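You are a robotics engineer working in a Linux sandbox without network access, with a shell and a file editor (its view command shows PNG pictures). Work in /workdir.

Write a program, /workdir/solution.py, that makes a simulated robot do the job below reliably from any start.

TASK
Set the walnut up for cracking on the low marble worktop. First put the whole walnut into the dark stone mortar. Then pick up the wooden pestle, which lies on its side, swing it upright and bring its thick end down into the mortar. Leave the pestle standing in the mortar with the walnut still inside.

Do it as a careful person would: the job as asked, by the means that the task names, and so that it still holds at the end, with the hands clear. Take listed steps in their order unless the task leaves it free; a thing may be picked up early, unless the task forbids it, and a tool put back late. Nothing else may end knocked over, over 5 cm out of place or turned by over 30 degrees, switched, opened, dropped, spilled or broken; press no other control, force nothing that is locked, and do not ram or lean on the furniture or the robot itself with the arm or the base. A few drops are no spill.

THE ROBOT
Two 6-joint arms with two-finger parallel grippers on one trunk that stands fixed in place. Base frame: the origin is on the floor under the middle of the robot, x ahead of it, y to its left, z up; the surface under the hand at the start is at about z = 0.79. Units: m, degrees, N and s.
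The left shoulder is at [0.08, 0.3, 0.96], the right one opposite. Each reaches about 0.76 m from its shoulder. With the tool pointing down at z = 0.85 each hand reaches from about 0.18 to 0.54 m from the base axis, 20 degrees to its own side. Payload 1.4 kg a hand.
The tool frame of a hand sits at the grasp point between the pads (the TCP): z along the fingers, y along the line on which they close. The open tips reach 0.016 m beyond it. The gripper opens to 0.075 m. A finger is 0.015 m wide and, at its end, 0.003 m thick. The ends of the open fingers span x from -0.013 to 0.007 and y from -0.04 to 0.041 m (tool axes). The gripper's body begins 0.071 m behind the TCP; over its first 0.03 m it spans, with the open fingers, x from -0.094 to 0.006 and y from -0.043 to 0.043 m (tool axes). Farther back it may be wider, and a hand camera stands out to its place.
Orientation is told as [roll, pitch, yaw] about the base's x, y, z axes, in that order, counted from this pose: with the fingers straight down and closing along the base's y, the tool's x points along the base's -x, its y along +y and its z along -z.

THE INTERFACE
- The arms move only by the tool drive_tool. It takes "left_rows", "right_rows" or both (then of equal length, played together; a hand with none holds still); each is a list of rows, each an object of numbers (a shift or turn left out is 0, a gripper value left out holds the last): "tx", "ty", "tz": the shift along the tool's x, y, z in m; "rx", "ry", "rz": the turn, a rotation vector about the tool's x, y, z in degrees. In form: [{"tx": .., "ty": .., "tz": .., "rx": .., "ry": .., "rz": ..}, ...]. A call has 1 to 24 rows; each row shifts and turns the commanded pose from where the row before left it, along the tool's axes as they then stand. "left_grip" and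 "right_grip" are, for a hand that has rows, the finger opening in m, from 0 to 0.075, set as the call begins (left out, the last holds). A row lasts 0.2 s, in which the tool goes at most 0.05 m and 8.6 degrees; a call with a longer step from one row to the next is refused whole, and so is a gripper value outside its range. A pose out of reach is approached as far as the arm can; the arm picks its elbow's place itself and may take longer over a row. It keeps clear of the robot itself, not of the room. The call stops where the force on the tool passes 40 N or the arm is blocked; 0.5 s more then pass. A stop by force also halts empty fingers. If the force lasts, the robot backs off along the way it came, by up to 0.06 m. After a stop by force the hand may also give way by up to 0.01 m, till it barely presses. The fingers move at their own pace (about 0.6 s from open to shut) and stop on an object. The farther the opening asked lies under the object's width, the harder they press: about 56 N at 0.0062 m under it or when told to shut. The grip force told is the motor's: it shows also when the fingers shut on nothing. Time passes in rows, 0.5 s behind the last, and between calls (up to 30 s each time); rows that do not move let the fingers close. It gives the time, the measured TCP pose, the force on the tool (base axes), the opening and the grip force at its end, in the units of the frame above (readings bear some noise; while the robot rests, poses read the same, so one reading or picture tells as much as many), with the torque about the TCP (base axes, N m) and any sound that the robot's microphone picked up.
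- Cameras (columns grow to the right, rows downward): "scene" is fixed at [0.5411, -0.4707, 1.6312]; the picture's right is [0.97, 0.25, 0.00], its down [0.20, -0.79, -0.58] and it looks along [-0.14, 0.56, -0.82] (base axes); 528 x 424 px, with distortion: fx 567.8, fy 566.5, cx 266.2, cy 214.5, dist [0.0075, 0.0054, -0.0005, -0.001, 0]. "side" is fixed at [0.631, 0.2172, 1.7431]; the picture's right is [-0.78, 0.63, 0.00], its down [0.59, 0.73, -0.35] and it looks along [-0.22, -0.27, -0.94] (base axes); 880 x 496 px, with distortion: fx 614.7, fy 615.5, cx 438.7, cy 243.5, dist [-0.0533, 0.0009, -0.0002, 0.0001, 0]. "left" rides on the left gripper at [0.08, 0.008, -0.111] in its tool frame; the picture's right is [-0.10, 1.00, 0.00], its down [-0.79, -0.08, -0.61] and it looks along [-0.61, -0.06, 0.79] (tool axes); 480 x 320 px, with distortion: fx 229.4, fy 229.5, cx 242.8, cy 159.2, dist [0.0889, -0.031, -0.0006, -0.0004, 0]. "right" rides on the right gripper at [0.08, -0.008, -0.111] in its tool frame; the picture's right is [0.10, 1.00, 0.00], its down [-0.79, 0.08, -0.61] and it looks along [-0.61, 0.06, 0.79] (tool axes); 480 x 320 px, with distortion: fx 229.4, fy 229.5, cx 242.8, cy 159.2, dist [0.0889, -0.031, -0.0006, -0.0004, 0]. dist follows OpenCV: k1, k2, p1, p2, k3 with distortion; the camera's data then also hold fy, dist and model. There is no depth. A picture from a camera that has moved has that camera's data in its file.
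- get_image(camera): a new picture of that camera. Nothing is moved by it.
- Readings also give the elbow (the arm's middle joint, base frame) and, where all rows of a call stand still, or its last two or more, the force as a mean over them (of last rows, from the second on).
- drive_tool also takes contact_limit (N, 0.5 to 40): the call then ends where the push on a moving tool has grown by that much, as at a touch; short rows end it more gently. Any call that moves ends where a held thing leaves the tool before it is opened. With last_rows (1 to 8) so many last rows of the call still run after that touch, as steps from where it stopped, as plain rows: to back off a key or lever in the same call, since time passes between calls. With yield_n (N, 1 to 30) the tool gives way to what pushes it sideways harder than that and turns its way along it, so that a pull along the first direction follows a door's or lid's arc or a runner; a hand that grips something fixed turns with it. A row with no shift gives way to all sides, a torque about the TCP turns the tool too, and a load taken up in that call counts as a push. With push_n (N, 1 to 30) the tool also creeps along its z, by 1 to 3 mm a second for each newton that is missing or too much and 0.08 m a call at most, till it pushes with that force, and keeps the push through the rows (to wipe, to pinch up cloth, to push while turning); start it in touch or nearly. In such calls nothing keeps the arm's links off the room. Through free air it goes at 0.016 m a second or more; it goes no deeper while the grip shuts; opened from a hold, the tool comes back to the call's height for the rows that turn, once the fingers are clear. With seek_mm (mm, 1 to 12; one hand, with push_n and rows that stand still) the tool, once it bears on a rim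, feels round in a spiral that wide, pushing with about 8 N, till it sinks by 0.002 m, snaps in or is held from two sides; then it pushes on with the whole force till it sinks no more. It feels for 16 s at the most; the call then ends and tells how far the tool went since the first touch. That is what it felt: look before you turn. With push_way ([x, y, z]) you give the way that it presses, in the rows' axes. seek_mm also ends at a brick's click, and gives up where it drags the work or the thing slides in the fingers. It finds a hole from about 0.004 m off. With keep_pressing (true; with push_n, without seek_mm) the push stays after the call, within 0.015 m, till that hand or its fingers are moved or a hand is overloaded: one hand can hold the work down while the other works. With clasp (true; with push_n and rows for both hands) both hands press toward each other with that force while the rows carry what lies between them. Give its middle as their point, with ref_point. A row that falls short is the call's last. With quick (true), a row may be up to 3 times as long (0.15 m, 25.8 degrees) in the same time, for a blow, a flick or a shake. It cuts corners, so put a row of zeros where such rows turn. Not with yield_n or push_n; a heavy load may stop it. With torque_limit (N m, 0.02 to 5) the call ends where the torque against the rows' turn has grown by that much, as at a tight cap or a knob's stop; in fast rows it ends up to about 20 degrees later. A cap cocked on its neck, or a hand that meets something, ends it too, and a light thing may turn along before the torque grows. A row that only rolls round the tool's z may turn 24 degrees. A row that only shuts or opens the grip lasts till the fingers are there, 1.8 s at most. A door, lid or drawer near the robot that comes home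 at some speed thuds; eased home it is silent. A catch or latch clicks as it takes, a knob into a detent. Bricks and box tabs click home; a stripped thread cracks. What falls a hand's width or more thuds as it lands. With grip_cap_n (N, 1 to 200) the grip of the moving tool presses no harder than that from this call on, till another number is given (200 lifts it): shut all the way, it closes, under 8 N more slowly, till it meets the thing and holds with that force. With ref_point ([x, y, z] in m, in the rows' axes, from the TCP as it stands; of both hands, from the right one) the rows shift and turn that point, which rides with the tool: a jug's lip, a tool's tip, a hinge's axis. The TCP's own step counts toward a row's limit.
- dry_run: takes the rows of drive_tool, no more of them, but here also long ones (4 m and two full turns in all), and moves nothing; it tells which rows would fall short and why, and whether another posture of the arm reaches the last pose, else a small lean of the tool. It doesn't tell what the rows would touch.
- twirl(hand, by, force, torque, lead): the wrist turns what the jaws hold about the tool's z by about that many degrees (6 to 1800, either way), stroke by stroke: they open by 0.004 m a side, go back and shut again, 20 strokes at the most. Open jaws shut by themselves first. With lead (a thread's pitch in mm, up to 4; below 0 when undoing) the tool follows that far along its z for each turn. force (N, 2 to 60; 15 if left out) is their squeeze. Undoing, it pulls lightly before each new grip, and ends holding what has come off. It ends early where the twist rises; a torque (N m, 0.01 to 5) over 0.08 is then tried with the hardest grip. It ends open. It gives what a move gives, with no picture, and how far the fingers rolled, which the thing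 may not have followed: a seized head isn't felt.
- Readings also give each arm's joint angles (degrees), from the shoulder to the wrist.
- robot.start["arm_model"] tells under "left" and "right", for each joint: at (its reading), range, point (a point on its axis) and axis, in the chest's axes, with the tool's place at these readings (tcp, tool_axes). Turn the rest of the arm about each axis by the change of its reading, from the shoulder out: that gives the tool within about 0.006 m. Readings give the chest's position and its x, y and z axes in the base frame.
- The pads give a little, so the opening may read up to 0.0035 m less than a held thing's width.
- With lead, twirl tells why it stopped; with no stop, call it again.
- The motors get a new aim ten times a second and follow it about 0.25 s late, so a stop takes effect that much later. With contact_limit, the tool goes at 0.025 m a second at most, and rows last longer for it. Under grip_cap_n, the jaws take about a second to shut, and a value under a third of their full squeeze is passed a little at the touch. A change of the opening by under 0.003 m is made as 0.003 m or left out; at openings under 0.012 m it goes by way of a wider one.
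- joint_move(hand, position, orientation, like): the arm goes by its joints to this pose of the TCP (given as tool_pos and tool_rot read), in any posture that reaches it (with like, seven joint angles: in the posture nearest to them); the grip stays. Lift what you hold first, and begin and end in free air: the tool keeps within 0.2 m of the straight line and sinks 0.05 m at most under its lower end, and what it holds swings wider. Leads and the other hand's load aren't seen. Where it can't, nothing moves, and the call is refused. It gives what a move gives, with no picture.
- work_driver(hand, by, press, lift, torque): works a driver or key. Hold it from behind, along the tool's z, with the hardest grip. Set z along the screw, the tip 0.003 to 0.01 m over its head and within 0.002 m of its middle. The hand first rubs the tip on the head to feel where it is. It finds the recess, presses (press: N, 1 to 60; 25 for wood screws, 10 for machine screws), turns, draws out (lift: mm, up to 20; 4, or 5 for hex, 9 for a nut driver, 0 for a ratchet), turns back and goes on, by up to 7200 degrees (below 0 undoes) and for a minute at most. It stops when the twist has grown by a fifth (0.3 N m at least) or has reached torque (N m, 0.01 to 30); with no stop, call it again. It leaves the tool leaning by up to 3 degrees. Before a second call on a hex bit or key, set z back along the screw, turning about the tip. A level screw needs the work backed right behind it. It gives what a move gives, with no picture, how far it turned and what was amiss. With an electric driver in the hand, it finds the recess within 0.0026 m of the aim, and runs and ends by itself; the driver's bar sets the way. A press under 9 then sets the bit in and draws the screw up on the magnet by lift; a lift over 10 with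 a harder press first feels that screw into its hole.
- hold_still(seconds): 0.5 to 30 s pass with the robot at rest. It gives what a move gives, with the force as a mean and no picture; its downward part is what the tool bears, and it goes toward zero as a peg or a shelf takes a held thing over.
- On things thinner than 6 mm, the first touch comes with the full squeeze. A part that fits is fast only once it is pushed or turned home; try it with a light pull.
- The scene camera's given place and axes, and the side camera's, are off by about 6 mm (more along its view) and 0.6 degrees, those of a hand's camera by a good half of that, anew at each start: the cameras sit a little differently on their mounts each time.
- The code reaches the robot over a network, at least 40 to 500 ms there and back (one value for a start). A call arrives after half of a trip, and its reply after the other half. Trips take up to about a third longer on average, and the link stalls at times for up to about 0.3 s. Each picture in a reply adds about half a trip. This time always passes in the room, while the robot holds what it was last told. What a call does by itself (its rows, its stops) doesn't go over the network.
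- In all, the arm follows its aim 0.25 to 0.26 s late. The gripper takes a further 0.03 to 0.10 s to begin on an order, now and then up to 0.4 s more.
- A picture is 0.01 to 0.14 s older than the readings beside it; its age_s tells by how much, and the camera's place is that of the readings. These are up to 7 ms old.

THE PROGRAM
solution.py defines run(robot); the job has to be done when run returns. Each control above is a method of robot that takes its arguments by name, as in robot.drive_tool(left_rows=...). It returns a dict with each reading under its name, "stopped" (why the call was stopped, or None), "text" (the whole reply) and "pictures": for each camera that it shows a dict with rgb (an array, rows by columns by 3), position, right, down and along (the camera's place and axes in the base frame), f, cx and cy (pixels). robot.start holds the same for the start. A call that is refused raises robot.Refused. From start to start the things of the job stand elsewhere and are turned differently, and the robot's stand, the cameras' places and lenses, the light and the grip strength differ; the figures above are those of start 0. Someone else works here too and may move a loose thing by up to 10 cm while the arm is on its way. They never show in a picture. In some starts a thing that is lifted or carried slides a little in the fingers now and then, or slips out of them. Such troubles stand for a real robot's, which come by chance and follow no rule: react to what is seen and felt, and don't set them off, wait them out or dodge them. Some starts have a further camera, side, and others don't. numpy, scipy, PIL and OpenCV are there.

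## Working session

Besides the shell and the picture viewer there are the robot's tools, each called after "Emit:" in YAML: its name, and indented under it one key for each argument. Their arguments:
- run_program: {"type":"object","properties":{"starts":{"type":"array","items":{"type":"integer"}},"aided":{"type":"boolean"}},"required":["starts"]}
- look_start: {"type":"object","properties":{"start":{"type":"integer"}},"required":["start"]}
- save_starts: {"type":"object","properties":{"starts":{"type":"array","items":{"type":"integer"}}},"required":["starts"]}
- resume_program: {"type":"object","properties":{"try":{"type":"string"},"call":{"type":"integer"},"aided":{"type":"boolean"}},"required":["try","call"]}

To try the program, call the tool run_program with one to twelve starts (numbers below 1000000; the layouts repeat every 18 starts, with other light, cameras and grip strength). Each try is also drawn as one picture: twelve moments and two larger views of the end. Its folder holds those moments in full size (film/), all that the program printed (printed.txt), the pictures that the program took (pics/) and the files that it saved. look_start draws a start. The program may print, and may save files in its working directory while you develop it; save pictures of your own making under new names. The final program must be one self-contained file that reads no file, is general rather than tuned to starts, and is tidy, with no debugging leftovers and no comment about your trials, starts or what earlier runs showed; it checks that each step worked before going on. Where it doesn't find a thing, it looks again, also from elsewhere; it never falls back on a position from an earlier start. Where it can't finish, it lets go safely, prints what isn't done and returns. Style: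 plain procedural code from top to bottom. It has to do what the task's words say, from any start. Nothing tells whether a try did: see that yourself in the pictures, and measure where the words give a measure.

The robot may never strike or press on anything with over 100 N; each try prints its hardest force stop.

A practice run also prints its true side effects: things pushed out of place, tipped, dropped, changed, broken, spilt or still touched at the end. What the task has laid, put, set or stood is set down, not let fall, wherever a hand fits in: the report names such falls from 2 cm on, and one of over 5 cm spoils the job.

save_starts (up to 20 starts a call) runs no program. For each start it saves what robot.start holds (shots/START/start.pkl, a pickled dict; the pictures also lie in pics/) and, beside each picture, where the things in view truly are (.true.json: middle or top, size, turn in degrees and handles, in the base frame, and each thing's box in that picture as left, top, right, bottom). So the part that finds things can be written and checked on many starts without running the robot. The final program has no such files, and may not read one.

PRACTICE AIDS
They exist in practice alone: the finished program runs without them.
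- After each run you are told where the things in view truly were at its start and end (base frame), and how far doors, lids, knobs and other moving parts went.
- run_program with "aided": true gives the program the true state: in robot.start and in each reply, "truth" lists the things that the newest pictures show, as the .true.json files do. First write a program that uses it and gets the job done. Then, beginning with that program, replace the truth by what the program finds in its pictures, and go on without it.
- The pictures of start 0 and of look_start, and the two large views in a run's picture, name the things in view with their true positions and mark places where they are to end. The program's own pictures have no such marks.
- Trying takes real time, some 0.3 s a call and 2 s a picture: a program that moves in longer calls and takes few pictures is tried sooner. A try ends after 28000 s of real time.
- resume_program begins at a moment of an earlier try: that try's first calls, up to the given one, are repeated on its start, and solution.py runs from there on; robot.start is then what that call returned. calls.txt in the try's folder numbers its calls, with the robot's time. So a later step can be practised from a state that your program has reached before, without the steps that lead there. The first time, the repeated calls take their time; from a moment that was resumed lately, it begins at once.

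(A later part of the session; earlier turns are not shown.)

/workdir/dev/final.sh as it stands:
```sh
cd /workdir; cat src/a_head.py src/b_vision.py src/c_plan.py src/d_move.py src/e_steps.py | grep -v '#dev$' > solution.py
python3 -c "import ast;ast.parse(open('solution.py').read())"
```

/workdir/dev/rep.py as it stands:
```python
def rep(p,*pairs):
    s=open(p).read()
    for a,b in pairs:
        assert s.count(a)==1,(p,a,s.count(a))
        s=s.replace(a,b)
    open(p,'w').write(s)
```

```bash
cd /workdir; sh dev/final.sh; wc solution.py; grep -nE "NOTE|SHOW|TRACE|PEEK|TELL|DBG|DEBUG|RELATE|truth|open\(|pickle|start0" solution.py; awk 'length>124{print FILENAME": "FNR": "length}' solution.py; python3 - <<'E'
import ast,re,collections
s=open('solution.py').read()
t=ast.parse(s)
names=collections.Counter(re.findall(r'[A-Za-z_][A-Za-z_0-9]*',s))
for n in t.body:
    if isinstance(n,(ast.FunctionDef,ast.ClassDef)) and names[n.name]<2: print('unused',n.name)
    if isinstance(n,ast.Assign):
        for x in ast.walk(n.targets[0]):
            if isinstance(x,ast.Name) and names[x.id]<2: print('unused',x.id)
    if isinstance(n,(ast.Import,ast.ImportFrom)):
        for a in n.names:
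            if names[(a.asname or a.name)]<2: print('unused',a.name)
for f in ast.walk(t):
    if isinstance(f,ast.FunctionDef):
        st={x.id for x in ast.walk(f) if isinstance(x,ast.Name) and isinstance(x.ctx,ast.Store)}|{a.arg for a in f.args.args}
        ld={x.id for x in ast.walk(f) if isinstance(x,ast.Name) and isinstance(x.ctx,ast.Load)}
        if st-ld-{'_'}: print(f.name,st-ld-{'_'})
E
python3 -m pyflakes solution.py 2>&1 | head
```

```text
 1454  9267 72555 solution.py
solution.py: 776: 125
unused run
python3.13: No module named pyflakes
```

```bash
cd /workdir; grep -v '#dev$' src/b_vision.py
```

```text
# ---------------------------------------------------------------- seeing

CELL = 0.004
GRID_X, GRID_Y = np.meshgrid(np.arange(0.20, 1.0, CELL), np.arange(-0.66, 0.52, CELL), indexing="ij")
WORK_AREA = (GRID_X > 0.27) & (GRID_X < 0.92) & (GRID_Y > -0.58) & (GRID_Y < 0.45)


def around(point, radius):
    """The cells of the grid that lie so near a point."""
    return np.hypot(GRID_X - point[0], GRID_Y - point[1]) < radius


def project(view, points):
    """Pixels of points, and their distance along the camera's view."""
    q = (np.asarray(points, float) - view.position) @ view.axes.T
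    depth = np.maximum(q[..., 2], 1e-3)
    x, y = np.clip(q[..., 0] / depth, -1.6, 1.6), np.clip(q[..., 1] / depth, -1.6, 1.6)
    k1, k2, p1, p2, k3 = view.dist
    r2 = x * x + y * y
    near = np.minimum(r2, 2.0)
    gain = 1 + near * (k1 + near * (k2 + near * k3))
    u = x * gain + 2 * p1 * x * y + p2 * (r2 + 2 * x * x)
    v = y * gain + p1 * (r2 + 2 * y * y) + 2 * p2 * x * y
    return np.stack([view.f * u + view.cx, view.fy * v + view.cy], -1), q[..., 2]


def sample(image, pixels, outside=0.0):
    return map_coordinates(image, [pixels[..., 1], pixels[..., 0]], order=1, cval=outside)


def from_above(view, image, height):
    """A picture redrawn on the grid of the level plane at this height over the worktop."""
    pixels, depth = project(view, np.stack([GRID_X, GRID_Y, np.full_like(GRID_X, TOP + height)], -1))
    return (sample(image, pixels) * (depth > 0.02)).astype(np.float32)


def fill_hull(mask, pixels):
    cv2.fillConvexPoly(mask, cv2.convexHull(np.round(pixels.reshape(-1, 2) * 8).astype(np.int32)), 1, shift=3)


def hide_robot(job, view):
    """Mark the pixels that the robot itself may cover."""
    hidden = np.zeros(view.rgb.shape[:2], np.uint8)
    for hand in HANDS:
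        if hand == view.camera:
            pos, axes = tool_pose(job, hand)
            gap = finger_gap(job, hand)
            parts = [[finger_section(z, gap, side) for z in ends]
                     for side in (-1, 1) for ends in ((0.016, -0.025), (-0.025, -0.057))]
            parts.append([finger_section(z, gap, side) for side in (-1, 1) for z in (-0.054, -0.075)])
            for part in parts:
                fill_hull(hidden, project(view, pos + np.reshape(part, (-1, 3)) @ axes.T)[0])
            hidden = cv2.dilate(hidden, np.ones((7, 7), np.uint8))
        else:
            middles, radii = robot_balls(job, hand)
            pixels, depth = project(view, middles)
            for pixel, distance, radius in zip(pixels, depth, radii):
                if distance > 0.08:
                    size = view.f * (0.8 * radius + 0.011) / distance
                    cv2.circle(hidden, (int(pixel[0]), int(pixel[1])), int(size), 1, -1)
    view.free = (1 - hidden).astype(np.float32)


def make_view(job, camera, picture):
    """A picture with its camera's data and maps of what is brown, dark or bare marble."""
    view = SimpleNamespace(
        camera=camera, rgb=np.asarray(picture["rgb"], np.float32), position=np.array(picture["position"], float),
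        axes=np.array([picture["right"], picture["down"], picture["along"]], float),
        f=picture["f"], fy=picture.get("fy", picture["f"]), cx=picture["cx"], cy=picture["cy"],
        dist=np.r_[picture.get("dist", []), np.zeros(5)][:5], pivot=None, mortar=None)
    if camera in HANDS:
        view.pivot, axes = tool_pose(job, camera)
        view.position += axes @ job.camera_shift[camera]
    hide_robot(job, view)

    # The marble is grey: its colour gives the white balance and the level of light.
    smooth = cv2.GaussianBlur(view.rgb, (0, 0), 1.0)
    pixels, depth = project(view, np.stack([GRID_X, GRID_Y, np.full_like(GRID_X, TOP)], -1))
    worktop = (GRID_X > 0.39) & (GRID_X < 0.95) & (GRID_Y < 0.42) & (depth > 0.02) & (sample(view.free, pixels) > 0.99)
    columns, rows = np.round(pixels[worktop]).astype(int).T
    colours = smooth[rows, columns] if len(rows) > 50 else smooth.reshape(-1, 3)[::7]
    marble = np.median(colours[colours.sum(1) >= np.percentile(colours.sum(1), 40)], axis=0) + 1e-3
    red, green, blue = np.moveaxis(smooth / marble, -1, 0)
    view.balanced = cv2.GaussianBlur(view.rgb, (0, 0), 0.7) / marble
    view.light = (red + green + blue) / 3
    redness = (red - green) / (3 * view.light + 0.12)
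    warmth = (red - blue) / (3 * view.light + 0.12)
    view.red = np.clip((redness - 0.10) / 0.04, 0, 1)
    view.brown = np.clip((redness - 0.042) / 0.03, 0, 1) * np.clip((warmth - 0.08) / 0.05, 0, 1)
    view.dark = np.clip(((0.67 if camera in HANDS else 0.58) - view.light) / 0.2, 0, 1) * (1 - view.brown)
    view.marble = np.clip((0.11 - np.abs(warmth)) / 0.05, 0, 1) * np.clip((view.light - 0.22) / 0.12, 0, 1)
    if camera not in HANDS:
        job.bare |= from_above(view, view.marble * view.free, 0.0) > 0.7
    return view


def look(job, camera):
    return make_view(job, camera, job.robot.get_image(camera=camera)["pictures"][camera])


def silhouette(view, thing):
    mask = np.zeros(view.free.shape, np.uint8)
    pixels, depth = project(view, surface_rings(thing, 24))
    for k in range(len(pixels) - 1):
        if depth[k:k + 2].min() > 0.01:
            fill_hull(mask, pixels[k:k + 2])
    return mask


def covered(view, things, margin=1):
    """The pixels that these things cover, widened by a square of so many pixels."""
    mask = sum((silhouette(view, thing) for thing in things), np.zeros(view.free.shape, np.uint8))
    return cv2.dilate(mask, np.ones((margin, margin), np.uint8)) > 0


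def outline_points(view, thing):
    """Points of a thing's surface that make its outline in the picture, with the outward normals there."""
    rings = surface_rings(thing, 72 if thing.name == "mortar" else 36)
    pixels, depth = project(view, rings)
    if depth.min() < 0.015:
        keep = depth.min(1) > 0.015
        rings, pixels = rings[keep], pixels[keep]
    if len(rings) < 2:
        return np.zeros((0, 3)), np.zeros((0, 2)), np.zeros((0, 2))
    flat = pixels.reshape(-1, 2)
    zoom = 480 / np.ptp(flat, axis=0).max()
    corner = flat.min(0) - 4 / zoom
    canvas = np.zeros((492, 492), np.uint8)
    for k in range(len(pixels) - 1):
        fill_hull(canvas, (pixels[k:k + 2] - corner) * zoom)
    contour = max(cv2.findContours(canvas, cv2.RETR_EXTERNAL, cv2.CHAIN_APPROX_NONE)[0], key=len)[:, 0] / zoom + corner
    tangent = unit(np.roll(contour, -8, 0) - np.roll(contour, 8, 0))
    step = max(1, len(contour) // 140)
    contour, normals = contour[::step], np.c_[-tangent[::step, 1], tangent[::step, 0]]
    return rings.reshape(-1, 3)[cKDTree(flat).query(contour)[1]], contour, normals


def find_edges(view, name, contour, normals, reach, free):
    """Along each normal, the offset of the best edge from the thing's colour to its background."""
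    offsets = np.linspace(-reach - 1, reach + 1, int(min(4 * reach + 5, 61)))
    spots = contour[:, None] + offsets[:, None] * normals[:, None]
    red, green, blue = np.moveaxis(view.balanced, -1, 0)
    features = {"mortar": [(green + blue) / 2], "walnut": [blue - 0.6 * red],
                "pestle": [blue - 0.6 * red - 0.12 * view.brown, 0.6 * (blue - red) - 0.06 * view.brown]}[name]
    across = max(1.0, offsets[1] - offsets[0]) * normals[:, None]
    rise = np.max([sample(feature, spots + across, np.nan) - sample(feature, spots - across, np.nan)
                   for feature in features], 0)
    inner = sample(view.brown, spots - 2.5 * across)
    rise = rise * (1 - inner if name == "mortar" else 0.25 + 0.75 * inner)
    usable = np.isfinite(rise) & (sample(free, spots + 2 * across) > 0.99) & (sample(free, spots - 2 * across) > 0.99)
    rise = np.where(usable, rise, 0.0)
    best = np.clip((rise * np.exp(-0.3 * (offsets / reach) ** 2)).argmax(1), 1, len(offsets) - 2)
    before, peak, after = (rise[np.arange(len(best)), best + k] for k in (-1, 0, 1))
    between = np.clip(0.5 * (before - after) / np.minimum(before - 2 * peak + after, -1e-6), -0.5, 0.5)
    visible = usable[:, len(offsets) // 2]
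    return offsets[best] + between * (offsets[1] - offsets[0]), np.clip(peak / 0.06, 0, 1) * visible, visible


def measure_outline(view, free, thing, search):
    """Compare a thing's outline with the picture, seeking the edges so far from it."""
    points, contour, normals = outline_points(view, thing)
    per_metre = view.f / max(np.linalg.norm(thing.middle - view.position), 0.05)
    close = max(1.2, 0.0015 * per_metre)
    reach = max(2 * close, search * per_metre)
    offset, strength, visible = find_edges(view, thing.name, contour, normals, reach, free)
    return SimpleNamespace(view=view, free=free, points=points, contour=contour, normals=normals, per_metre=per_metre,
                           offset=offset, strength=strength, visible=visible,
                           close=np.full(len(points), close), reach=np.full(len(points), reach))


def rate_fit(thing, outlines):
    """Note how much of a fitted thing is seen, lies on edges, has its colour and has marble round it."""
    agree, visible, apart, coloured, area = [], [], [], 0, 0
    for outline in outlines:
        view = outline.view
        agree += list(outline.strength * (np.abs(outline.offset) < outline.close))
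        visible += list(outline.visible)
        rim = outline.contour + outline.normals * max(3.0, 0.005 * outline.per_metre)
        apart += list(sample(view.marble, rim) * outline.visible)
        mask = silhouette(view, thing)
        margin = np.ones((2 * int(0.008 * outline.per_metre) + 1,) * 2, np.uint8)
        inside, beside = mask * outline.free, (cv2.dilate(mask, margin) - mask) * outline.free
        if thing.name == "mortar":      # what is wooden may well be in it or before it
            coloured += (inside * view.dark).sum()
            area += (inside * (1 - 0.8 * view.brown)).sum()
        else:
            coloured += (inside * view.brown).sum()
            area += inside.sum() + (beside * view.brown).sum()
    thing.seen = sum(visible) / max(len(visible), 1)
    thing.quality = sum(agree) / max(sum(visible), 0.3 * len(visible), 1)
    thing.filled = coloured / max(area, 1)
    thing.apart = sum(apart) / max(sum(visible), 1)


def fit_outline(views, guess, shift_spread, turn_spread, search, cover=(), pivot=None):
    """Move a thing's model until its outline lies on the pictures' edges.

    The spreads tell how far it may be shifted and turned, as 3 x 3 matrices whose columns are
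    one standard deviation each.  It tilts about the pivot, if one is given, or else about its middle.
    """
    masks = [view.free * ~covered(view, cover, 5) for view in views]
    spread = np.zeros((6, 6))
    spread[:3, :3], spread[3:, 3:] = shift_spread, np.radians(turn_spread)

    def placed(state):
        change = spread @ state
        middle = guess.middle + change[:3]
        if pivot is not None:
            middle = pivot + Rotation.from_rotvec(change[3:] * [1, 1, 0]).apply(middle - pivot)
        return middle, Rotation.from_rotvec(change[3:])

    state = np.zeros(6)
    for share in (1, 1, 0.6, 0.4, 0.2, 0.1, 0, 0):
        middle, rotation = placed(state)
        thing = thing_at(guess.name, middle, rotation.apply(guess.axis))
        outlines = [measure_outline(view, free, thing, share * search) for view, free in zip(views, masks)]
        offset, strength, close, reach = (np.concatenate([getattr(outline, name) for outline in outlines])
                                          for name in ("offset", "strength", "close", "reach"))
        slopes = []
        for nudge in np.eye(6) * 0.01:
            moved, turned = placed(state + nudge)
            change = (turned * rotation.inv()).as_matrix()
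            shifts = [project(o.view, moved + (o.points - middle) @ change.T)[0] - project(o.view, o.points)[0]
                      for o in outlines]
            slopes.append(np.concatenate([(shift * o.normals).sum(1) for shift, o in zip(shifts, outlines)]) / 0.01)
        slopes, step = np.array(slopes).T, np.zeros(6)
        for scale in (reach, reach / 2, reach / 3, reach / 4):
            weight = strength / (1 + ((offset - slopes @ step) / scale) ** 2) ** 2 / (2 * np.maximum(close, reach / 4)) ** 2
            step = np.linalg.solve(slopes.T @ (slopes * weight[:, None]) + np.eye(6), slopes.T @ (weight * offset) - state)
        state = state + step
    rate_fit(thing, outlines)
    return thing


def fit_resting(view, guess, search, cover=()):
    """Fit a thing that stands on the worktop; a hand's camera may be tilted from where it is read."""
    tilt = 0.3 if view.pivot is None else 3.0
    yaw = {"mortar": 0.01, "pestle": 15.0, "walnut": 60.0}[guess.name]
    return fit_outline([view], guess, np.diag([0.03, 0.03, 0.004]), np.diag([tilt, tilt, yaw]), search, cover, view.pivot)


def aligned(views, mortar):
    """The views that show the mortar, their cameras set right by where it is known to stand."""
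    result = []
    for view in views:
        seen = view.mortar if view.camera in HANDS else mortar.sightings.get(view.camera)
        if seen is not None:
            view = SimpleNamespace(**vars(view))
            rotation = Rotation.align_vectors([UP], [seen.axis])[0].as_matrix()
            view.position, view.axes = mortar.middle + rotation @ (view.position - seen.middle), view.axes @ rotation.T
            result.append(view)
    return result


def share_under(evidence, free, kernel):
    """How much of a template's visible part shows the evidence, at every cell of the grid."""
    kernel = kernel.astype(np.float32) / kernel.sum()
    seen = cv2.filter2D(free, -1, kernel, borderType=cv2.BORDER_CONSTANT)
    return cv2.filter2D(evidence, -1, kernel, borderType=cv2.BORDER_CONSTANT) / np.maximum(seen, 0.5)


def candidates(view, name, allowed, cover):
    """The places on the worktop where the colours best match a thing's template."""
    free = view.free * ~covered(view, cover)
    dx, dy = np.mgrid[-30:31, -30:31] * CELL
    radius = np.hypot(dx, dy)
    colour = (view.dark if name == "mortar" else view.brown) * free
    if name == "mortar":
        layers = [(from_above(view, colour, h), from_above(view, free, h), r) for h, r in MORTAR[[0, 4, 6]]]
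        scores = [sum(share_under(e, f, radius < r) - share_under(e, f, np.abs(radius - r - 0.014) < 0.008)
                      for e, f, r in layers) / 2]
        yaws = [0.0]
    else:
        evidence, seen = from_above(view, colour, 0.016), from_above(view, free, 0.016)
        if name == "walnut":
            templates, yaws = [(radius < 0.014, np.abs(radius - 0.032) < 0.007)], [0.0]
        else:
            templates, yaws = [], np.arange(0, 180, 7.5)
            for c, s, _ in heading(yaws):
                off = np.hypot(np.maximum(np.abs(c * dx + s * dy) - 0.083, 0), c * dy - s * dx)
                templates.append((off < 0.011, np.abs(off - 0.029) < 0.007))
        scores = [share_under(evidence, seen, core) - 1.5 * share_under(evidence, seen, halo) for core, halo in templates]
    scores = np.array(scores)
    best, found = np.where(allowed, scores.max(0), 0), []
    while len(found) < 4 and best.max() > 0.2:
        cell = np.unravel_index(best.argmax(), best.shape)
        found.append((GRID_X[cell], GRID_Y[cell], yaws[scores[:, cell[0], cell[1]].argmax()]))
        best[around(found[-1], 0.04)] = 0
    return found


def certainty(fit):
    return fit.quality * fit.filled ** 2 * fit.apart * fit.seen ** 0.5


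def find_in_view(view, name, allowed=True, cover=()):
    """Find a thing that rests on the allowed cells of the worktop in one picture; None if it does not show."""
    fits = []
    for x, y, yaw in candidates(view, name, allowed & WORK_AREA, cover):
        for flip in {"mortar": (0,), "walnut": (0, 90), "pestle": (0, 180)}[name]:
            fit = fit_resting(view, resting(name, x, y, yaw + flip), 0.012 if name == "walnut" else 0.02, cover)
            if fit.quality > 0.45 and fit.seen > 0.3 and fit.filled > 0.6 and fit.apart > 0.45:
                fits.append(fit)
    return max(fits, key=certainty, default=None)


def find_walnut_in_mortar(view, mortar, cover=()):
    """The walnut on the mortar's floor, seen through its opening; None if it does not show."""
    opening = np.zeros(view.free.shape, np.uint8)
    ring = along_axis(mortar, MORTAR[-1, 0]) + 0.053 * heading(np.arange(0, 360, 10))
    fill_hull(opening, project(view, ring)[0])
    rows, columns = np.nonzero(opening * view.free * ~covered(view, cover, 5))
    x, y = combinations(*[np.arange(-0.021, 0.022, 0.003)] * 2)
    places = np.c_[x, y, np.zeros_like(x)][np.hypot(x, y) < 0.022] + along_axis(mortar, FLOOR - TOP + REST_HEIGHT["walnut"])
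    pixels, depth = project(view, places)
    radius = 0.016 * view.f / depth
    disc = np.hypot(columns - pixels[:, :1], rows - pixels[:, 1:]) < radius[:, None]
    red = view.red[rows, columns]
    shared = disc @ red
    overlap = shared / np.maximum(disc.sum(1) + red.sum() - shared, 1)
    best = overlap.argmax()
    walnut = thing_at("walnut", places[best], heading(0.0))
    walnut.quality, walnut.seen = overlap[best], shared[best] / (np.pi * radius[best] ** 2)
    return walnut if walnut.quality > 0.35 and walnut.seen > 0.08 else None


def poses_in_mortar():
    """Ways in which the pestle can rest in the mortar or across its rim.

    Gives the places of its thick end, counted from the floor's middle, and its axes.
    """
    side, lean, aside = combinations(range(0, 360, 6), range(2, 60, 3), (-0.012, 0, 0.012))
    height = np.interp(lean, (38, 58), (0, 0.04))
    ahead = np.minimum(0.055 - 0.012 / np.cos(np.radians(lean)) - (RIM - FLOOR - height) * np.tan(np.radians(lean)), 0.02)
    across = combinations(range(0, 360, 10), [90], np.arange(-0.04, 0.041, 0.01), [RIM - FLOOR + 0.014],
                          np.arange(-0.13, -0.04, 0.015))
    side, lean, aside, height, ahead = np.c_[[side, lean, aside, height, ahead], across]
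    foot = ahead[:, None] * heading(side) + aside[:, None] * heading(side + 90) + height[:, None] * UP
    return foot, leaning(lean, heading(side))


def find_pestle_in_mortar(views, mortar, least):
    """The pestle as it rests in or on the mortar; None if it does not show there.

    It has to show both above the rim and against the mortar itself.
    """
    foot, axis = poses_in_mortar()
    foot = foot + (FLOOR - TOP - MIDDLE["mortar"]) * UP
    line = foot[:, None] + np.linspace(0.02, 0.187, 14)[:, None] * axis[:, None]
    below_rim = np.maximum(MORTAR[-1, 0] - MIDDLE["mortar"] - line[..., 2], 0)
    evidence, weight = np.zeros((2, 2, len(foot)))
    for view in views:
        ray = unit(mortar.middle - view.position)
        across = unit(np.cross(axis, ray))[:, None]
        beyond = line[:, -1:] + 0.008 * axis[:, None] + 0.014 * np.cross(ray, across)
        halo = np.concatenate([line[:, -5::2] + 0.021 * across, line[:, -5::2] - 0.021 * across, beyond, beyond], 1)
        middle, left, right, halo = (project(view, mortar.middle + points)[0]
                                     for points in (line, line + 0.006 * across, line - 0.006 * across, halo))
        at_rim = line + below_rim[..., None] * ray / ray[2]
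        shows = ((below_rim == 0) | (np.linalg.norm(at_rim[..., :2], axis=-1) < 0.05)) * sample(view.free, middle)
        wood = view.brown * (1 - 0.7 * view.red) * np.clip((view.light - 0.1) / 0.1, 0, 1)
        parts = ((wood, below_rim == 0), (view.brown, sample(silhouette(view, mortar).astype(np.float32), middle)))
        for part, (colour, counted) in enumerate(parts):
            colour = cv2.GaussianBlur(colour, (0, 0), 1.0)
            match = (sample(colour, left) + sample(colour, right)) / 2 - 0.6 * sample(colour, halo).mean(1, keepdims=True)
            evidence[part] += (match * shows * counted).sum(1)
            weight[part] += (shows * counted).sum(1)
    score = evidence / np.maximum(weight, [[5], [2]])
    best = (score[0] + 0.5 * score[1] + 0.15 * axis[:, 2] + 0.01 * evidence.sum(0) / max(len(views), 1)).argmax()
    pestle = thing_at("pestle", mortar.middle + foot[best] + MIDDLE["pestle"] * axis[best], axis[best])
    pestle.quality, pestle.in_mortar = score[:, best].min(), True
    return pestle if pestle.quality > least else None


def finger_outline(gap):
    """Points on the fingers' edges as the hand's camera sees them, and the edges' directions, in tool axes."""
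    points, directions = [], []
    for side in (-1, 1):
        corners = (FINGER_EDGE + [0, gap / 2, 0]) * [1, side, 1]
        for a, b, count in zip(corners[:-1], corners[1:], (8, 12, 5, 6, 10)):
            points += [a + (b - a) * (k + 0.5) / count for k in range(count)]
            directions += [unit(b - a) * side] * count
    return np.array(points), np.array(directions)


def calibrate_camera(job, view):
    """Find how far a hand's camera sits from its given place, from where the fingers show."""
    pos, axes = tool_pose(job, view.camera)
    points, directions = finger_outline(finger_gap(job, view.camera))
    points = pos + points @ axes.T
    tangents = unit(project(view, points + 0.001 * directions @ axes.T)[0] - project(view, points)[0])
    normals = np.c_[-tangents[:, 1], tangents[:, 0]]
    light = np.log(view.balanced.mean(-1) + 0.05)
    shift = np.zeros(3)
    for step, count, blur in ((0.0012, 11, 1.5), (0.0005, 4, 0.8), (0.0002, 3, 0.4)):
        smooth = cv2.GaussianBlur(light, (0, 0), blur)
        steps = np.arange(-count, count + 1) * step
        shifts = shift + combinations(steps, steps, 2.2 * steps).T @ view.axes
        pixels = project(view, points - shifts[:, None])[0]
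        rise = sample(smooth, pixels + blur * 2 * normals) - sample(smooth, pixels - blur * 2 * normals)
        scores = np.tanh(np.maximum(rise, -0.5 * rise) / 0.4).mean(1)
        shift = shifts[scores.argmax()]
    return axes.T @ shift
```

```bash
cd /workdir; sed -n 770,780p solution.py; python3 - <<'E'
import random
r=random.SystemRandom()
lay=list(range(18)); r.shuffle(lay)
print([18*r.randrange(3000,55000)+k for k in lay], lay)
E
```

```text
    swing, pitch, roll = combinations(range(-120, 121, 15), range(0, 61, 5), range(-105, 106, 15))
    axes = aim(bearing(job, hand, walnut.middle) + swing, pitch, roll)
    axes = axes[(np.abs(axes[:, 2, 1]) < 0.25) & (axes[:, 2, 0] < 0.3)]
    score = rate_grasps(job, hand, "walnut", walnut.middle, axes)
    twist = np.abs(inverse(job.arms[hand], walnut.middle, axes)[0][:, 4:]).sum(-1)
    askew = np.abs(axes[:, 2, 1])
    score -= 2.0 * (1 + axes[:, 2, 2]) + 3 * askew + (askew > 0.14) + twist / 300 + 0.2 * np.abs(axes[:, :, 1] @ walnut.axis)
    return score.max(), MIDDLE["walnut"], axes[score.argmax()]


def plan_walnut_release(job, hand, grip):
[832333, 457992, 967467, 907880, 96226, 823915, 474435, 964446, 160181, 887584, 667343, 915272, 695473, 220114, 695625, 764706, 684149, 841970] [13, 0, 3, 14, 16, 1, 9, 6, 17, 4, 11, 8, 7, 10, 15, 12, 5, 2]
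```

```bash
cd /workdir; python3 - <<'E'
import sys
sys.path.insert(0,'dev')
from rep import rep
rep('src/c_plan.py',("""    askew = np.abs(axes[:, 2, 1])
    score -= 2.0 * (1 + axes[:, 2, 2]) + 3 * askew + (askew > 0.14) + twist / 300 + 0.2 * np.abs(axes[:, :, 1] @ walnut.axis)
""","""    askew, lengthwise = np.abs(axes[:, 2, 1]), np.abs(axes[:, :, 1] @ walnut.axis)
    score -= 2.0 * (1 + axes[:, 2, 2]) + 3 * askew + (askew > 0.14) + twist / 300 + 0.2 * lengthwise
"""))
E
sh dev/final.sh; awk 'length>124{print FILENAME": "FNR": "length}' solution.py; rm -rf src_v8; cp -r src src_v8; md5sum solution.py
```

```text
0236d114859a4113ed118565ec242451  solution.py
```

Emit:
run_program:
  starts: [832333,457992,967467,907880,96226,823915,474435,964446,160181]

```text
start 832333: the program ran to its end; ended at 136 s after 101 calls; force stops 0; side effects: none; picture: runs/024_start832333/film.png
truly, at the start (base frame, m): walnut middle [0.402, -0.163, 0.806], turned -34.0 degrees; stone mortar middle [0.616, -0.156, 0.848], turned 157.0 degrees; pestle middle [0.55, 0.15, 0.807], turned 0.0 degrees; curtain ring middle [0.332, -0.252, 0.7], slid to 0.0 (shut 0.0, open 0.478); curtain ring middle [0.332, 0.176, 0.7], slid to 0.0 (shut 0.0, open 0.159); pecorino piece middle [0.62, -0.39, 0.825], turned -96.0 degrees; curtain ring middle [0.332, -0.14, 0.7], slid to 0.0 (shut 0.0, open 0.399); pecorino piece middle [0.62, -0.45, 0.825], turned -82.0 degrees; wooden board middle [0.65, -0.42, 0.8], turned -90.0 degrees; dry bread crust middle [0.675, -0.39, 0.825], turned -98.0 degrees; curtain ring middle [0.332, 0.055, 0.7], slid to 0.0 (shut 0.0, open 0.239); curtain ring middle [0.332, -0.051, 0.7], slid to 0.0 (shut 0.0, open 0.319); dry bread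 crust middle [0.675, -0.45, 0.825], turned -95.0 degrees; curtain ring middle [0.332, 0.685, 0.87], slid to 0.0 (shut 0.0, open 0.08)
truly, at the end (base frame, m): walnut middle [0.634, -0.152, 0.835], turned -56.0 degrees; stone mortar middle [0.616, -0.156, 0.848], turned 157.0 degrees; pestle middle [0.578, -0.172, 0.915], turned 118.0 degrees; pecorino piece middle [0.62, -0.39, 0.825], turned -96.0 degrees; pecorino piece middle [0.62, -0.45, 0.825], turned -82.0 degrees; dry bread crust middle [0.675, -0.39, 0.825], turned -98.0 degrees; wooden board middle [0.65, -0.42, 0.8], turned -90.0 degrees; dry bread crust middle [0.675, -0.45, 0.825], turned -95.0 degrees; curtain ring middle [0.332, 0.685, 0.87], slid to 0.0 (shut 0.0, open 0.08)
truly, parts that move: curtain ring slides from 0 (shut) to 478 (open) mm: 0 at the start, 0 to 0 on the way, 0 at the end; curtain ring slides from 0 (shut) to 159 (open) mm: 0 at the start, 0 to 0 on the way, 0 at the end; curtain ring slides from 0 (shut) to 399 (open) mm: 0 at the start, 0 to 0 on the way, 0 at the end; curtain ring slides from 0 (shut) to 239 (open) mm: 0 at the start, 0 to 0 on the way, 0 at the end; curtain ring slides from 0 (shut) to 319 (open) mm: 0 at the start, 0 to 0 on the way, 0 at the end; curtain ring slides from 0 (shut) to 80 (open) mm: 0 at the start, 0 to 0 on the way, 0 at the end
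The walnut is in the mortar and the pestle stands in it.

start 457992: the program ran to its end; ended at 179 s after 103 calls; force stops 0; side effects: none; picture: runs/024_start457992/film.png
truly, at the start (base frame, m): walnut middle [0.633, -0.116, 0.806], turned 31.0 degrees; stone mortar middle [0.469, 0.004, 0.848], turned -8.0 degrees; pestle middle [0.55, 0.15, 0.807], turned 0.0 degrees; curtain ring middle [0.332, -0.252, 0.7], slid to 0.0 (shut 0.0, open 0.478); curtain ring middle [0.332, 0.176, 0.7], slid to 0.0 (shut 0.0, open 0.159); pecorino piece middle [0.62, -0.39, 0.825], turned -96.0 degrees; curtain ring middle [0.332, -0.14, 0.7], slid to 0.0 (shut 0.0, open 0.399); pecorino piece middle [0.62, -0.45, 0.825], turned -82.0 degrees; wooden board middle [0.65, -0.42, 0.8], turned -90.0 degrees; dry bread crust middle [0.675, -0.39, 0.825], turned -98.0 degrees; curtain ring middle [0.332, 0.055, 0.7], slid to 0.0 (shut 0.0, open 0.239); curtain ring middle [0.332, -0.051, 0.7], slid to 0.0 (shut 0.0, open 0.319); dry bread crust middle [0.675, -0.45, 0.825], turned -95.0 degrees
truly, at the end (base frame, m): walnut middle [0.451, 0.009, 0.835], turned 56.0 degrees; stone mortar middle [0.469, 0.004, 0.848], turned -8.0 degrees; pestle middle [0.509, -0.007, 0.915], turned 119.0 degrees; pecorino piece middle [0.62, -0.39, 0.825], turned -96.0 degrees; pecorino piece middle [0.62, -0.45, 0.825], turned -82.0 degrees; dry bread crust middle [0.675, -0.39, 0.825], turned -98.0 degrees; wooden board middle [0.65, -0.42, 0.8], turned -90.0 degrees; dry bread crust middle [0.675, -0.45, 0.825], turned -95.0 degrees
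truly, parts that move: curtain ring slides from 0 (shut) to 478 (open) mm: 0 at the start, 0 to 0 on the way, 0 at the end; curtain ring slides from 0 (shut) to 159 (open) mm: 0 at the start, 0 to 0 on the way, 0 at the end; curtain ring slides from 0 (shut) to 399 (open) mm: 0 at the start, 0 to 0 on the way, 0 at the end; curtain ring slides from 0 (shut) to 239 (open) mm: 0 at the start, 0 to 0 on the way, 0 at the end; curtain ring slides from 0 (shut) to 319 (open) mm: 0 at the start, 0 to 0 on the way, 0 at the end; curtain ring slides from 0 (shut) to 80 (open) mm: 0 at the start, 0 to 0 on the way, 0 at the end
The walnut is in the mortar and the pestle stands in it.

start 967467: the program ran to its end; ended at 145 s after 105 calls; force stops 0; side effects: none; picture: runs/024_start967467/film.png
truly, at the start (base frame, m): walnut middle [0.405, -0.116, 0.806], turned 111.0 degrees; stone mortar middle [0.609, -0.066, 0.848], turned -49.0 degrees; pestle middle [0.55, 0.15, 0.807], turned 0.0 degrees; curtain ring middle [0.332, -0.252, 0.7], slid to 0.0 (shut 0.0, open 0.478); curtain ring middle [0.332, -0.366, 0.7], slid to 0.0 (shut 0.0, open 0.558); curtain ring middle [0.332, 0.176, 0.7], slid to 0.0 (shut 0.0, open 0.159); pecorino piece middle [0.62, -0.39, 0.825], turned -96.0 degrees; curtain ring middle [0.332, -0.455, 0.7], slid to 0.0 (shut 0.0, open 0.638); curtain ring middle [0.332, -0.14, 0.7], slid to 0.0 (shut 0.0, open 0.399); pecorino piece middle [0.62, -0.45, 0.825], turned -82.0 degrees; wooden board middle [0.65, -0.42, 0.8], turned -90.0 degrees; dry bread crust middle [0.675, -0.39, 0.825], turned -98.0 degrees; curtain ring middle [0.332, 0.055, 0.7], slid to 0.0 (shut 0.0, open 0.239); curtain ring middle [0.332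, -0.051, 0.7], slid to 0.0 (shut 0.0, open 0.319); dry bread crust middle [0.675, -0.45, 0.825], turned -95.0 degrees; curtain ring middle [0.332, 0.685, 0.87], slid to 0.0 (shut 0.0, open 0.08)
truly, at the end (base frame, m): walnut middle [0.62, -0.051, 0.836], turned 99.0 degrees; stone mortar middle [0.609, -0.066, 0.848], turned -49.0 degrees; pestle middle [0.602, -0.107, 0.915], turned 145.0 degrees; pecorino piece middle [0.62, -0.39, 0.825], turned -96.0 degrees; curtain ring middle [0.332, -0.366, 0.7], slid to 0.0 (shut 0.0, open 0.558); pecorino piece middle [0.62, -0.45, 0.825], turned -82.0 degrees; curtain ring middle [0.332, -0.455, 0.7], slid to 0.0 (shut 0.0, open 0.638); dry bread crust middle [0.675, -0.39, 0.825], turned -98.0 degrees; wooden board middle [0.65, -0.42, 0.8], turned -90.0 degrees; dry bread crust middle [0.675, -0.45, 0.825], turned -95.0 degrees; curtain ring middle [0.332, 0.685, 0.87], slid to 0.0 (shut 0.0, open 0.08)
truly, parts that move: curtain ring slides from 0 (shut) to 478 (open) mm: 0 at the start, 0 to 0 on the way, 0 at the end; curtain ring slides from 0 (shut) to 558 (open) mm: 0 at the start, 0 to 0 on the way, 0 at the end; curtain ring slides from 0 (shut) to 159 (open) mm: 0 at the start, 0 to 0 on the way, 0 at the end; curtain ring slides from 0 (shut) to 638 (open) mm: 0 at the start, 0 to 0 on the way, 0 at the end; curtain ring slides from 0 (shut) to 399 (open) mm: 0 at the start, 0 to 0 on the way, 0 at the end; curtain ring slides from 0 (shut) to 239 (open) mm: 0 at the start, 0 to 0 on the way, 0 at the end; curtain ring slides from 0 (shut) to 319 (open) mm: 0 at the start, 0 to 0 on the way, 0 at the end; curtain ring slides from 0 (shut) to 80 (open) mm: 0 at the start, 0 to 0 on the way, 0 at the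 end
The walnut is in the mortar and the pestle stands in it.

start 907880: the program ran to its end; ended at 138 s after 101 calls; force stops 0; side effects: none; picture: runs/024_start907880/film.png
truly, at the start (base frame, m): walnut middle [0.464, -0.089, 0.806], turned -96.0 degrees; stone mortar middle [0.691, -0.006, 0.848], turned -163.0 degrees; pestle middle [0.6, 0.15, 0.807], turned 0.0 degrees; curtain ring middle [0.382, 0.318, 0.7], slid to 0.0 (shut 0.0, open 0.08); curtain ring middle [0.382, -0.252, 0.7], slid to 0.0 (shut 0.0, open 0.478); curtain ring middle [0.382, -0.366, 0.7], slid to 0.0 (shut 0.0, open 0.558); curtain ring middle [0.382, 0.176, 0.7], slid to 0.0 (shut 0.0, open 0.159); curtain ring middle [0.382, -0.455, 0.7], slid to 0.0 (shut 0.0, open 0.638); curtain ring middle [0.382, -0.14, 0.7], slid to 0.0 (shut 0.0, open 0.399); pecorino piece middle [0.67, -0.39, 0.825], turned -96.0 degrees; curtain ring middle [0.382, -0.544, 0.7], slid to 0.0 (shut 0.0, open 0.718); curtain ring middle [0.382, 0.055, 0.7], slid to 0.0 (shut 0.0, open 0.239); curtain ring middle [0.382, -0.051, 0.7], slid to 0.0 (shut 0.0, open 0.319); pecorino piece middle [0.67, -0.45, 0.825], turned -82.0 degrees; wooden board middle [0.7, -0.42, 0.8], turned -90.0 degrees; dry bread crust middle [0.725, -0.39, 0.825], turned -98.0 degrees
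truly, at the end (base frame, m): walnut middle [0.696, 0.011, 0.835], turned -116.0 degrees; stone mortar middle [0.691, -0.006, 0.848], turned -163.0 degrees; pestle middle [0.679, -0.045, 0.915], turned 146.0 degrees; curtain ring middle [0.382, -0.252, 0.7], slid to 0.0 (shut 0.0, open 0.478); curtain ring middle [0.382, -0.14, 0.7], slid to 0.0 (shut 0.0, open 0.399); pecorino piece middle [0.67, -0.39, 0.825], turned -96.0 degrees; pecorino piece middle [0.67, -0.45, 0.825], turned -82.0 degrees; curtain ring middle [0.382, -0.051, 0.7], slid to 0.0 (shut 0.0, open 0.319); wooden board middle [0.7, -0.42, 0.8], turned -90.0 degrees; dry bread crust middle [0.725, -0.39, 0.825], turned -98.0 degrees; dry bread crust middle [0.725, -0.45, 0.825], turned -95.0 degrees
truly, parts that move: curtain ring slides from 0 (shut) to 80 (open) mm: 0 at the start, 0 to 0 on the way, 0 at the end; curtain ring slides from 0 (shut) to 478 (open) mm: 0 at the start, 0 to 0 on the way, 0 at the end; curtain ring slides from 0 (shut) to 558 (open) mm: 0 at the start, 0 to 0 on the way, 0 at the end; curtain ring slides from 0 (shut) to 159 (open) mm: 0 at the start, 0 to 0 on the way, 0 at the end; curtain ring slides from 0 (shut) to 638 (open) mm: 0 at the start, 0 to 0 on the way, 0 at the end; curtain ring slides from 0 (shut) to 399 (open) mm: 0 at the start, 0 to 0 on the way, 0 at the end; curtain ring slides from 0 (shut) to 718 (open) mm: 0 at the start, 0 to 0 on the way, 0 at the end; curtain ring slides from 0 (shut) to 239 (open) mm: 0 at the start, 0 to 0 on the way, 0 at the end
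The walnut is in the mortar and the pestle stands in it.

start 96226: the program ran to its end; ended at 108 s after 75 calls; force stops 0; side effects: none; picture: runs/024_start96226/film.png
truly, at the start (base frame, m): walnut middle [0.38, -0.23, 0.806], turned 82.0 degrees; stone mortar middle [0.548, -0.171, 0.848], turned -67.0 degrees; pestle middle [0.5, 0.15, 0.807], turned 0.0 degrees; pecorino piece middle [0.57, -0.39, 0.825], turned -96.0 degrees; pecorino piece middle [0.57, -0.45, 0.825], turned -82.0 degrees; wooden board middle [0.6, -0.42, 0.8], turned -90.0 degrees; dry bread crust middle [0.625, -0.39, 0.825], turned -98.0 degrees; dry bread crust middle [0.625, -0.45, 0.825], turned -95.0 degrees
truly, at the end (base frame, m): walnut middle [0.529, -0.177, 0.836], turned 98.0 degrees; stone mortar middle [0.548, -0.171, 0.848], turned -67.0 degrees; pestle middle [0.591, -0.169, 0.914], turned 92.0 degrees; pecorino piece middle [0.57, -0.39, 0.825], turned -96.0 degrees; pecorino piece middle [0.57, -0.45, 0.825], turned -82.0 degrees; dry bread crust middle [0.625, -0.39, 0.825], turned -98.0 degrees; wooden board middle [0.6, -0.42, 0.8], turned -90.0 degrees; dry bread crust middle [0.625, -0.45, 0.825], turned -95.0 degrees
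truly, parts that move: curtain ring slides from 0 (shut) to 159 (open) mm: 0 at the start, 0 to 0 on the way, 0 at the end; curtain ring slides from 0 (shut) to 399 (open) mm: 0 at the start, 0 to 0 on the way, 0 at the end; curtain ring slides from 0 (shut) to 319 (open) mm: 0 at the start, 0 to 0 on the way, 0 at the end; curtain ring slides from 0 (shut) to 239 (open) mm: 0 at the start, 0 to 0 on the way, 0 at the end; oven door turns from 0 (shut) to 88 (open) degrees: -0 at the start, -0 to -0 on the way, -0 at the end
The walnut is in the mortar and the pestle stands in it.

start 823915: the program ran to its end; ended at 160 s after 101 calls; force stops 0; side effects: none; picture: runs/024_start823915/film.png
truly, at the start (base frame, m): walnut middle [0.649, -0.169, 0.806], turned 45.0 degrees; stone mortar middle [0.67, -0.04, 0.848], turned -70.0 degrees; pestle middle [0.6, 0.15, 0.807], turned 0.0 degrees; curtain ring middle [0.382, 0.318, 0.7], slid to 0.0 (shut 0.0, open 0.08); curtain ring middle [0.382, -0.252, 0.7], slid to 0.0 (shut 0.0, open 0.478); curtain ring middle [0.382, -0.366, 0.7], slid to 0.0 (shut 0.0, open 0.558); curtain ring middle [0.382, 0.176, 0.7], slid to 0.0 (shut 0.0, open 0.159); curtain ring middle [0.382, -0.455, 0.7], slid to 0.0 (shut 0.0, open 0.638); curtain ring middle [0.382, -0.14, 0.7], slid to 0.0 (shut 0.0, open 0.399); pecorino piece middle [0.67, -0.39, 0.825], turned -96.0 degrees; curtain ring middle [0.382, -0.544, 0.7], slid to 0.0 (shut 0.0, open 0.718); curtain ring middle [0.382, 0.055, 0.7], slid to 0.0 (shut 0.0, open 0.239); curtain ring middle [0.382, -0.051, 0.7], slid to 0.0 (shut 0.0, open 0.319); pecorino piece middle [0.67, -0.45, 0.825], turned -82.0 degrees; wooden board middle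 [0.7, -0.42, 0.8], turned -90.0 degrees; dry bread crust middle [0.725, -0.39, 0.825], turned -98.0 degrees
truly, at the end (base frame, m): walnut middle [0.688, -0.034, 0.837], turned -5.0 degrees; stone mortar middle [0.67, -0.04, 0.848], turned -70.0 degrees; pestle middle [0.636, -0.067, 0.915], turned 131.0 degrees; curtain ring middle [0.382, -0.252, 0.7], slid to 0.0 (shut 0.0, open 0.478); curtain ring middle [0.382, -0.14, 0.7], slid to 0.0 (shut 0.0, open 0.399); pecorino piece middle [0.67, -0.39, 0.825], turned -96.0 degrees; pecorino piece middle [0.67, -0.45, 0.825], turned -82.0 degrees; curtain ring middle [0.382, -0.051, 0.7], slid to 0.0 (shut 0.0, open 0.319); wooden board middle [0.7, -0.42, 0.8], turned -90.0 degrees; dry bread crust middle [0.725, -0.39, 0.825], turned -98.0 degrees; dry bread crust middle [0.725, -0.45, 0.825], turned -95.0 degrees; curtain ring middle [0.382, 0.685, 0.87], slid to 0.0 (shut 0.0, open 0.08)
truly, parts that move: curtain ring slides from 0 (shut) to 80 (open) mm: 0 at the start, 0 to 0 on the way, 0 at the end; curtain ring slides from 0 (shut) to 478 (open) mm: 0 at the start, 0 to 0 on the way, 0 at the end; curtain ring slides from 0 (shut) to 558 (open) mm: 0 at the start, 0 to 0 on the way, 0 at the end; curtain ring slides from 0 (shut) to 159 (open) mm: 0 at the start, 0 to 0 on the way, 0 at the end; curtain ring slides from 0 (shut) to 638 (open) mm: 0 at the start, 0 to 0 on the way, 0 at the end; curtain ring slides from 0 (shut) to 399 (open) mm: 0 at the start, 0 to 0 on the way, 0 at the end; curtain ring slides from 0 (shut) to 718 (open) mm: 0 at the start, 0 to 0 on the way, 0 at the end; curtain ring slides from 0 (shut) to 239 (open) mm: 0 at the start, 0 to 0 on the way, 0 at the end
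The walnut is in the mortar and the pestle stands in it.

start 474435: the program ran to its end; ended at 144 s after 92 calls; force stops 0; side effects: none; picture: runs/024_start474435/film.png
truly, at the start (base frame, m): walnut middle [0.486, -0.223, 0.806], turned -131.0 degrees; stone mortar middle [0.463, -0.109, 0.848], turned 11.0 degrees; pestle middle [0.5, 0.1, 0.807], turned 0.0 degrees; curtain ring middle [0.282, -0.302, 0.7], slid to 0.0 (shut 0.0, open 0.478); curtain ring middle [0.282, 0.268, 0.7], slid to 0.0 (shut 0.0, open 0.08); curtain ring middle [0.282, -0.19, 0.7], slid to 0.0 (shut 0.0, open 0.399); curtain ring middle [0.282, -0.416, 0.7], slid to 0.0 (shut 0.0, open 0.558); pecorino piece middle [0.57, -0.5, 0.825], turned -82.0 degrees; dry bread crust middle [0.625, -0.44, 0.825], turned -98.0 degrees; wooden board middle [0.6, -0.47, 0.8], turned -90.0 degrees; curtain ring middle [0.282, 0.126, 0.7], slid to 0.0 (shut 0.0, open 0.159); dry bread crust middle [0.625, -0.5, 0.825], turned -95.0 degrees
truly, at the end (base frame, m): walnut middle [0.445, -0.115, 0.835], turned 148.0 degrees; stone mortar middle [0.463, -0.109, 0.848], turned 11.0 degrees; pestle middle [0.505, -0.104, 0.915], turned 91.0 degrees; pecorino piece middle [0.57, -0.44, 0.825], turned -96.0 degrees; curtain ring middle [0.282, -0.302, 0.7], slid to 0.0 (shut 0.0, open 0.478); curtain ring middle [0.282, 0.268, 0.7], slid to 0.0 (shut 0.0, open 0.08); pecorino piece middle [0.57, -0.5, 0.825], turned -82.0 degrees; dry bread crust middle [0.625, -0.44, 0.825], turned -98.0 degrees; curtain ring middle [0.282, -0.19, 0.7], slid to 0.0 (shut 0.0, open 0.399); curtain ring middle [0.282, -0.416, 0.7], slid to 0.0 (shut 0.0, open 0.558); wooden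 board middle [0.6, -0.47, 0.8], turned -90.0 degrees; dry bread crust middle [0.625, -0.5, 0.825], turned -95.0 degrees; curtain ring middle [0.282, 0.126, 0.7], slid to 0.0 (shut 0.0, open 0.159)
truly, parts that move: curtain ring slides from 0 (shut) to 478 (open) mm: 0 at the start, 0 to 0 on the way, 0 at the end; curtain ring slides from 0 (shut) to 80 (open) mm: 0 at the start, 0 to 0 on the way, 0 at the end; curtain ring slides from 0 (shut) to 399 (open) mm: 0 at the start, 0 to 0 on the way, 0 at the end; curtain ring slides from 0 (shut) to 558 (open) mm: 0 at the start, 0 to 0 on the way, 0 at the end; curtain ring slides from 0 (shut) to 159 (open) mm: 0 at the start, 0 to 0 on the way, 0 at the end; curtain ring slides from 0 (shut) to 718 (open) mm: 0 at the start, 0 to 0 on the way, 0 at the end
Trying again: the walnut slipped out of the right hand.
The walnut is in the mortar and the pestle stands in it.

start 964446: the program ran to its end; ended at 163 s after 101 calls; force stops 0; side effects: none; picture: runs/024_start964446/film.png
truly, at the start (base frame, m): walnut middle [0.602, -0.191, 0.806], turned 150.0 degrees; stone mortar middle [0.645, 0.003, 0.848], turned 144.0 degrees; pestle middle [0.55, 0.2, 0.807], turned 0.0 degrees; pecorino piece middle [0.62, -0.34, 0.825], turned -96.0 degrees; pecorino piece middle [0.62, -0.4, 0.825], turned -82.0 degrees; curtain ring middle [0.332, 0.105, 0.7], slid to 0.0 (shut 0.0, open 0.239); wooden board middle [0.65, -0.37, 0.8], turned -90.0 degrees; curtain ring middle [0.332, -0.09, 0.7], slid to 0.0 (shut 0.0, open 0.399); dry bread crust middle [0.675, -0.34, 0.825], turned -98.0 degrees; dry bread crust middle [0.675, -0.4, 0.825], turned -95.0 degrees; bowl middle [0.665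, -0.65, 0.821], turned 103.0 degrees
truly, at the end (base frame, m): walnut middle [0.629, -0.006, 0.836], turned 60.0 degrees; stone mortar middle [0.645, 0.003, 0.848], turned 144.0 degrees; pestle middle [0.684, 0.017, 0.915], turned 127.0 degrees; pecorino piece middle [0.62, -0.34, 0.825], turned -96.0 degrees; pecorino piece middle [0.62, -0.4, 0.825], turned -82.0 degrees; wooden board middle [0.65, -0.37, 0.8], turned -90.0 degrees; dry bread crust middle [0.675, -0.34, 0.825], turned -98.0 degrees; dry bread crust middle [0.675, -0.4, 0.825], turned -95.0 degrees
truly, parts that move: curtain ring slides from 0 (shut) to 239 (open) mm: 0 at the start, 0 to 0 on the way, 0 at the end; curtain ring slides from 0 (shut) to 399 (open) mm: 0 at the start, 0 to 0 on the way, 0 at the end; drum grater drum turns from 0 (shut) to 360 (open) degrees: 0 at the start, 0 to 0 on the way, 0 at the end; oven door turns from 0 (shut) to 88 (open) degrees: -0 at the start, -0 to -0 on the way, -0 at the end; oven temperature dial turns from 0 (shut) to 260 (open) degrees: 0 at the start, 0 to 0 on the way, 0 at the end
The walnut is in the mortar and the pestle stands in it.

start 160181: the program ran to its end; ended at 150 s after 100 calls; force stops 0; side effects: none; picture: runs/024_start160181/film.png
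truly, at the start (base frame, m): walnut middle [0.595, -0.103, 0.806], turned 146.0 degrees; stone mortar middle [0.471, -0.015, 0.848], turned -74.0 degrees; pestle middle [0.55, 0.2, 0.807], turned 0.0 degrees; curtain ring middle [0.332, 0.226, 0.7], slid to 0.0 (shut 0.0, open 0.159); pecorino piece middle [0.62, -0.34, 0.825], turned -96.0 degrees; pecorino piece middle [0.62, -0.4, 0.825], turned -82.0 degrees; wooden board middle [0.65, -0.37, 0.8], turned -90.0 degrees; curtain ring middle [0.332, 0.105, 0.7], slid to 0.0 (shut 0.0, open 0.239); dry bread crust middle [0.675, -0.34, 0.825], turned -98.0 degrees; dry bread crust middle [0.675, -0.4, 0.825], turned -95.0 degrees; bowl middle [0.665, -0.65, 0.821], turned 103.0 degrees
truly, at the end (base frame, m): walnut middle [0.486, -0.002, 0.836], turned 141.0 degrees; stone mortar middle [0.471, -0.015, 0.848], turned -74.0 degrees; pestle middle [0.454, -0.053, 0.915], turned 104.0 degrees; pecorino piece middle [0.62, -0.34, 0.825], turned -96.0 degrees; pecorino piece middle [0.62, -0.4, 0.825], turned -82.0 degrees; wooden board middle [0.65, -0.37, 0.8], turned -90.0 degrees; dry bread crust middle [0.675, -0.34, 0.825], turned -98.0 degrees; dry bread crust middle [0.675, -0.4, 0.825], turned -95.0 degrees
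truly, parts that move: curtain ring slides from 0 (shut) to 159 (open) mm: 0 at the start, 0 to 0 on the way, 0 at the end; curtain ring slides from 0 (shut) to 239 (open) mm: 0 at the start, 0 to 0 on the way, 0 at the end; curtain ring slides from 0 (shut) to 399 (open) mm: 0 at the start, 0 to 0 on the way, 0 at the end; curtain ring slides from 0 (shut) to 319 (open) mm: 0 at the start, 0 to 0 on the way, 0 at the end; curtain ring slides from 0 (shut) to 80 (open) mm: 0 at the start, 0 to 0 on the way, 0 at the end
The walnut is in the mortar and the pestle stands in it.
```

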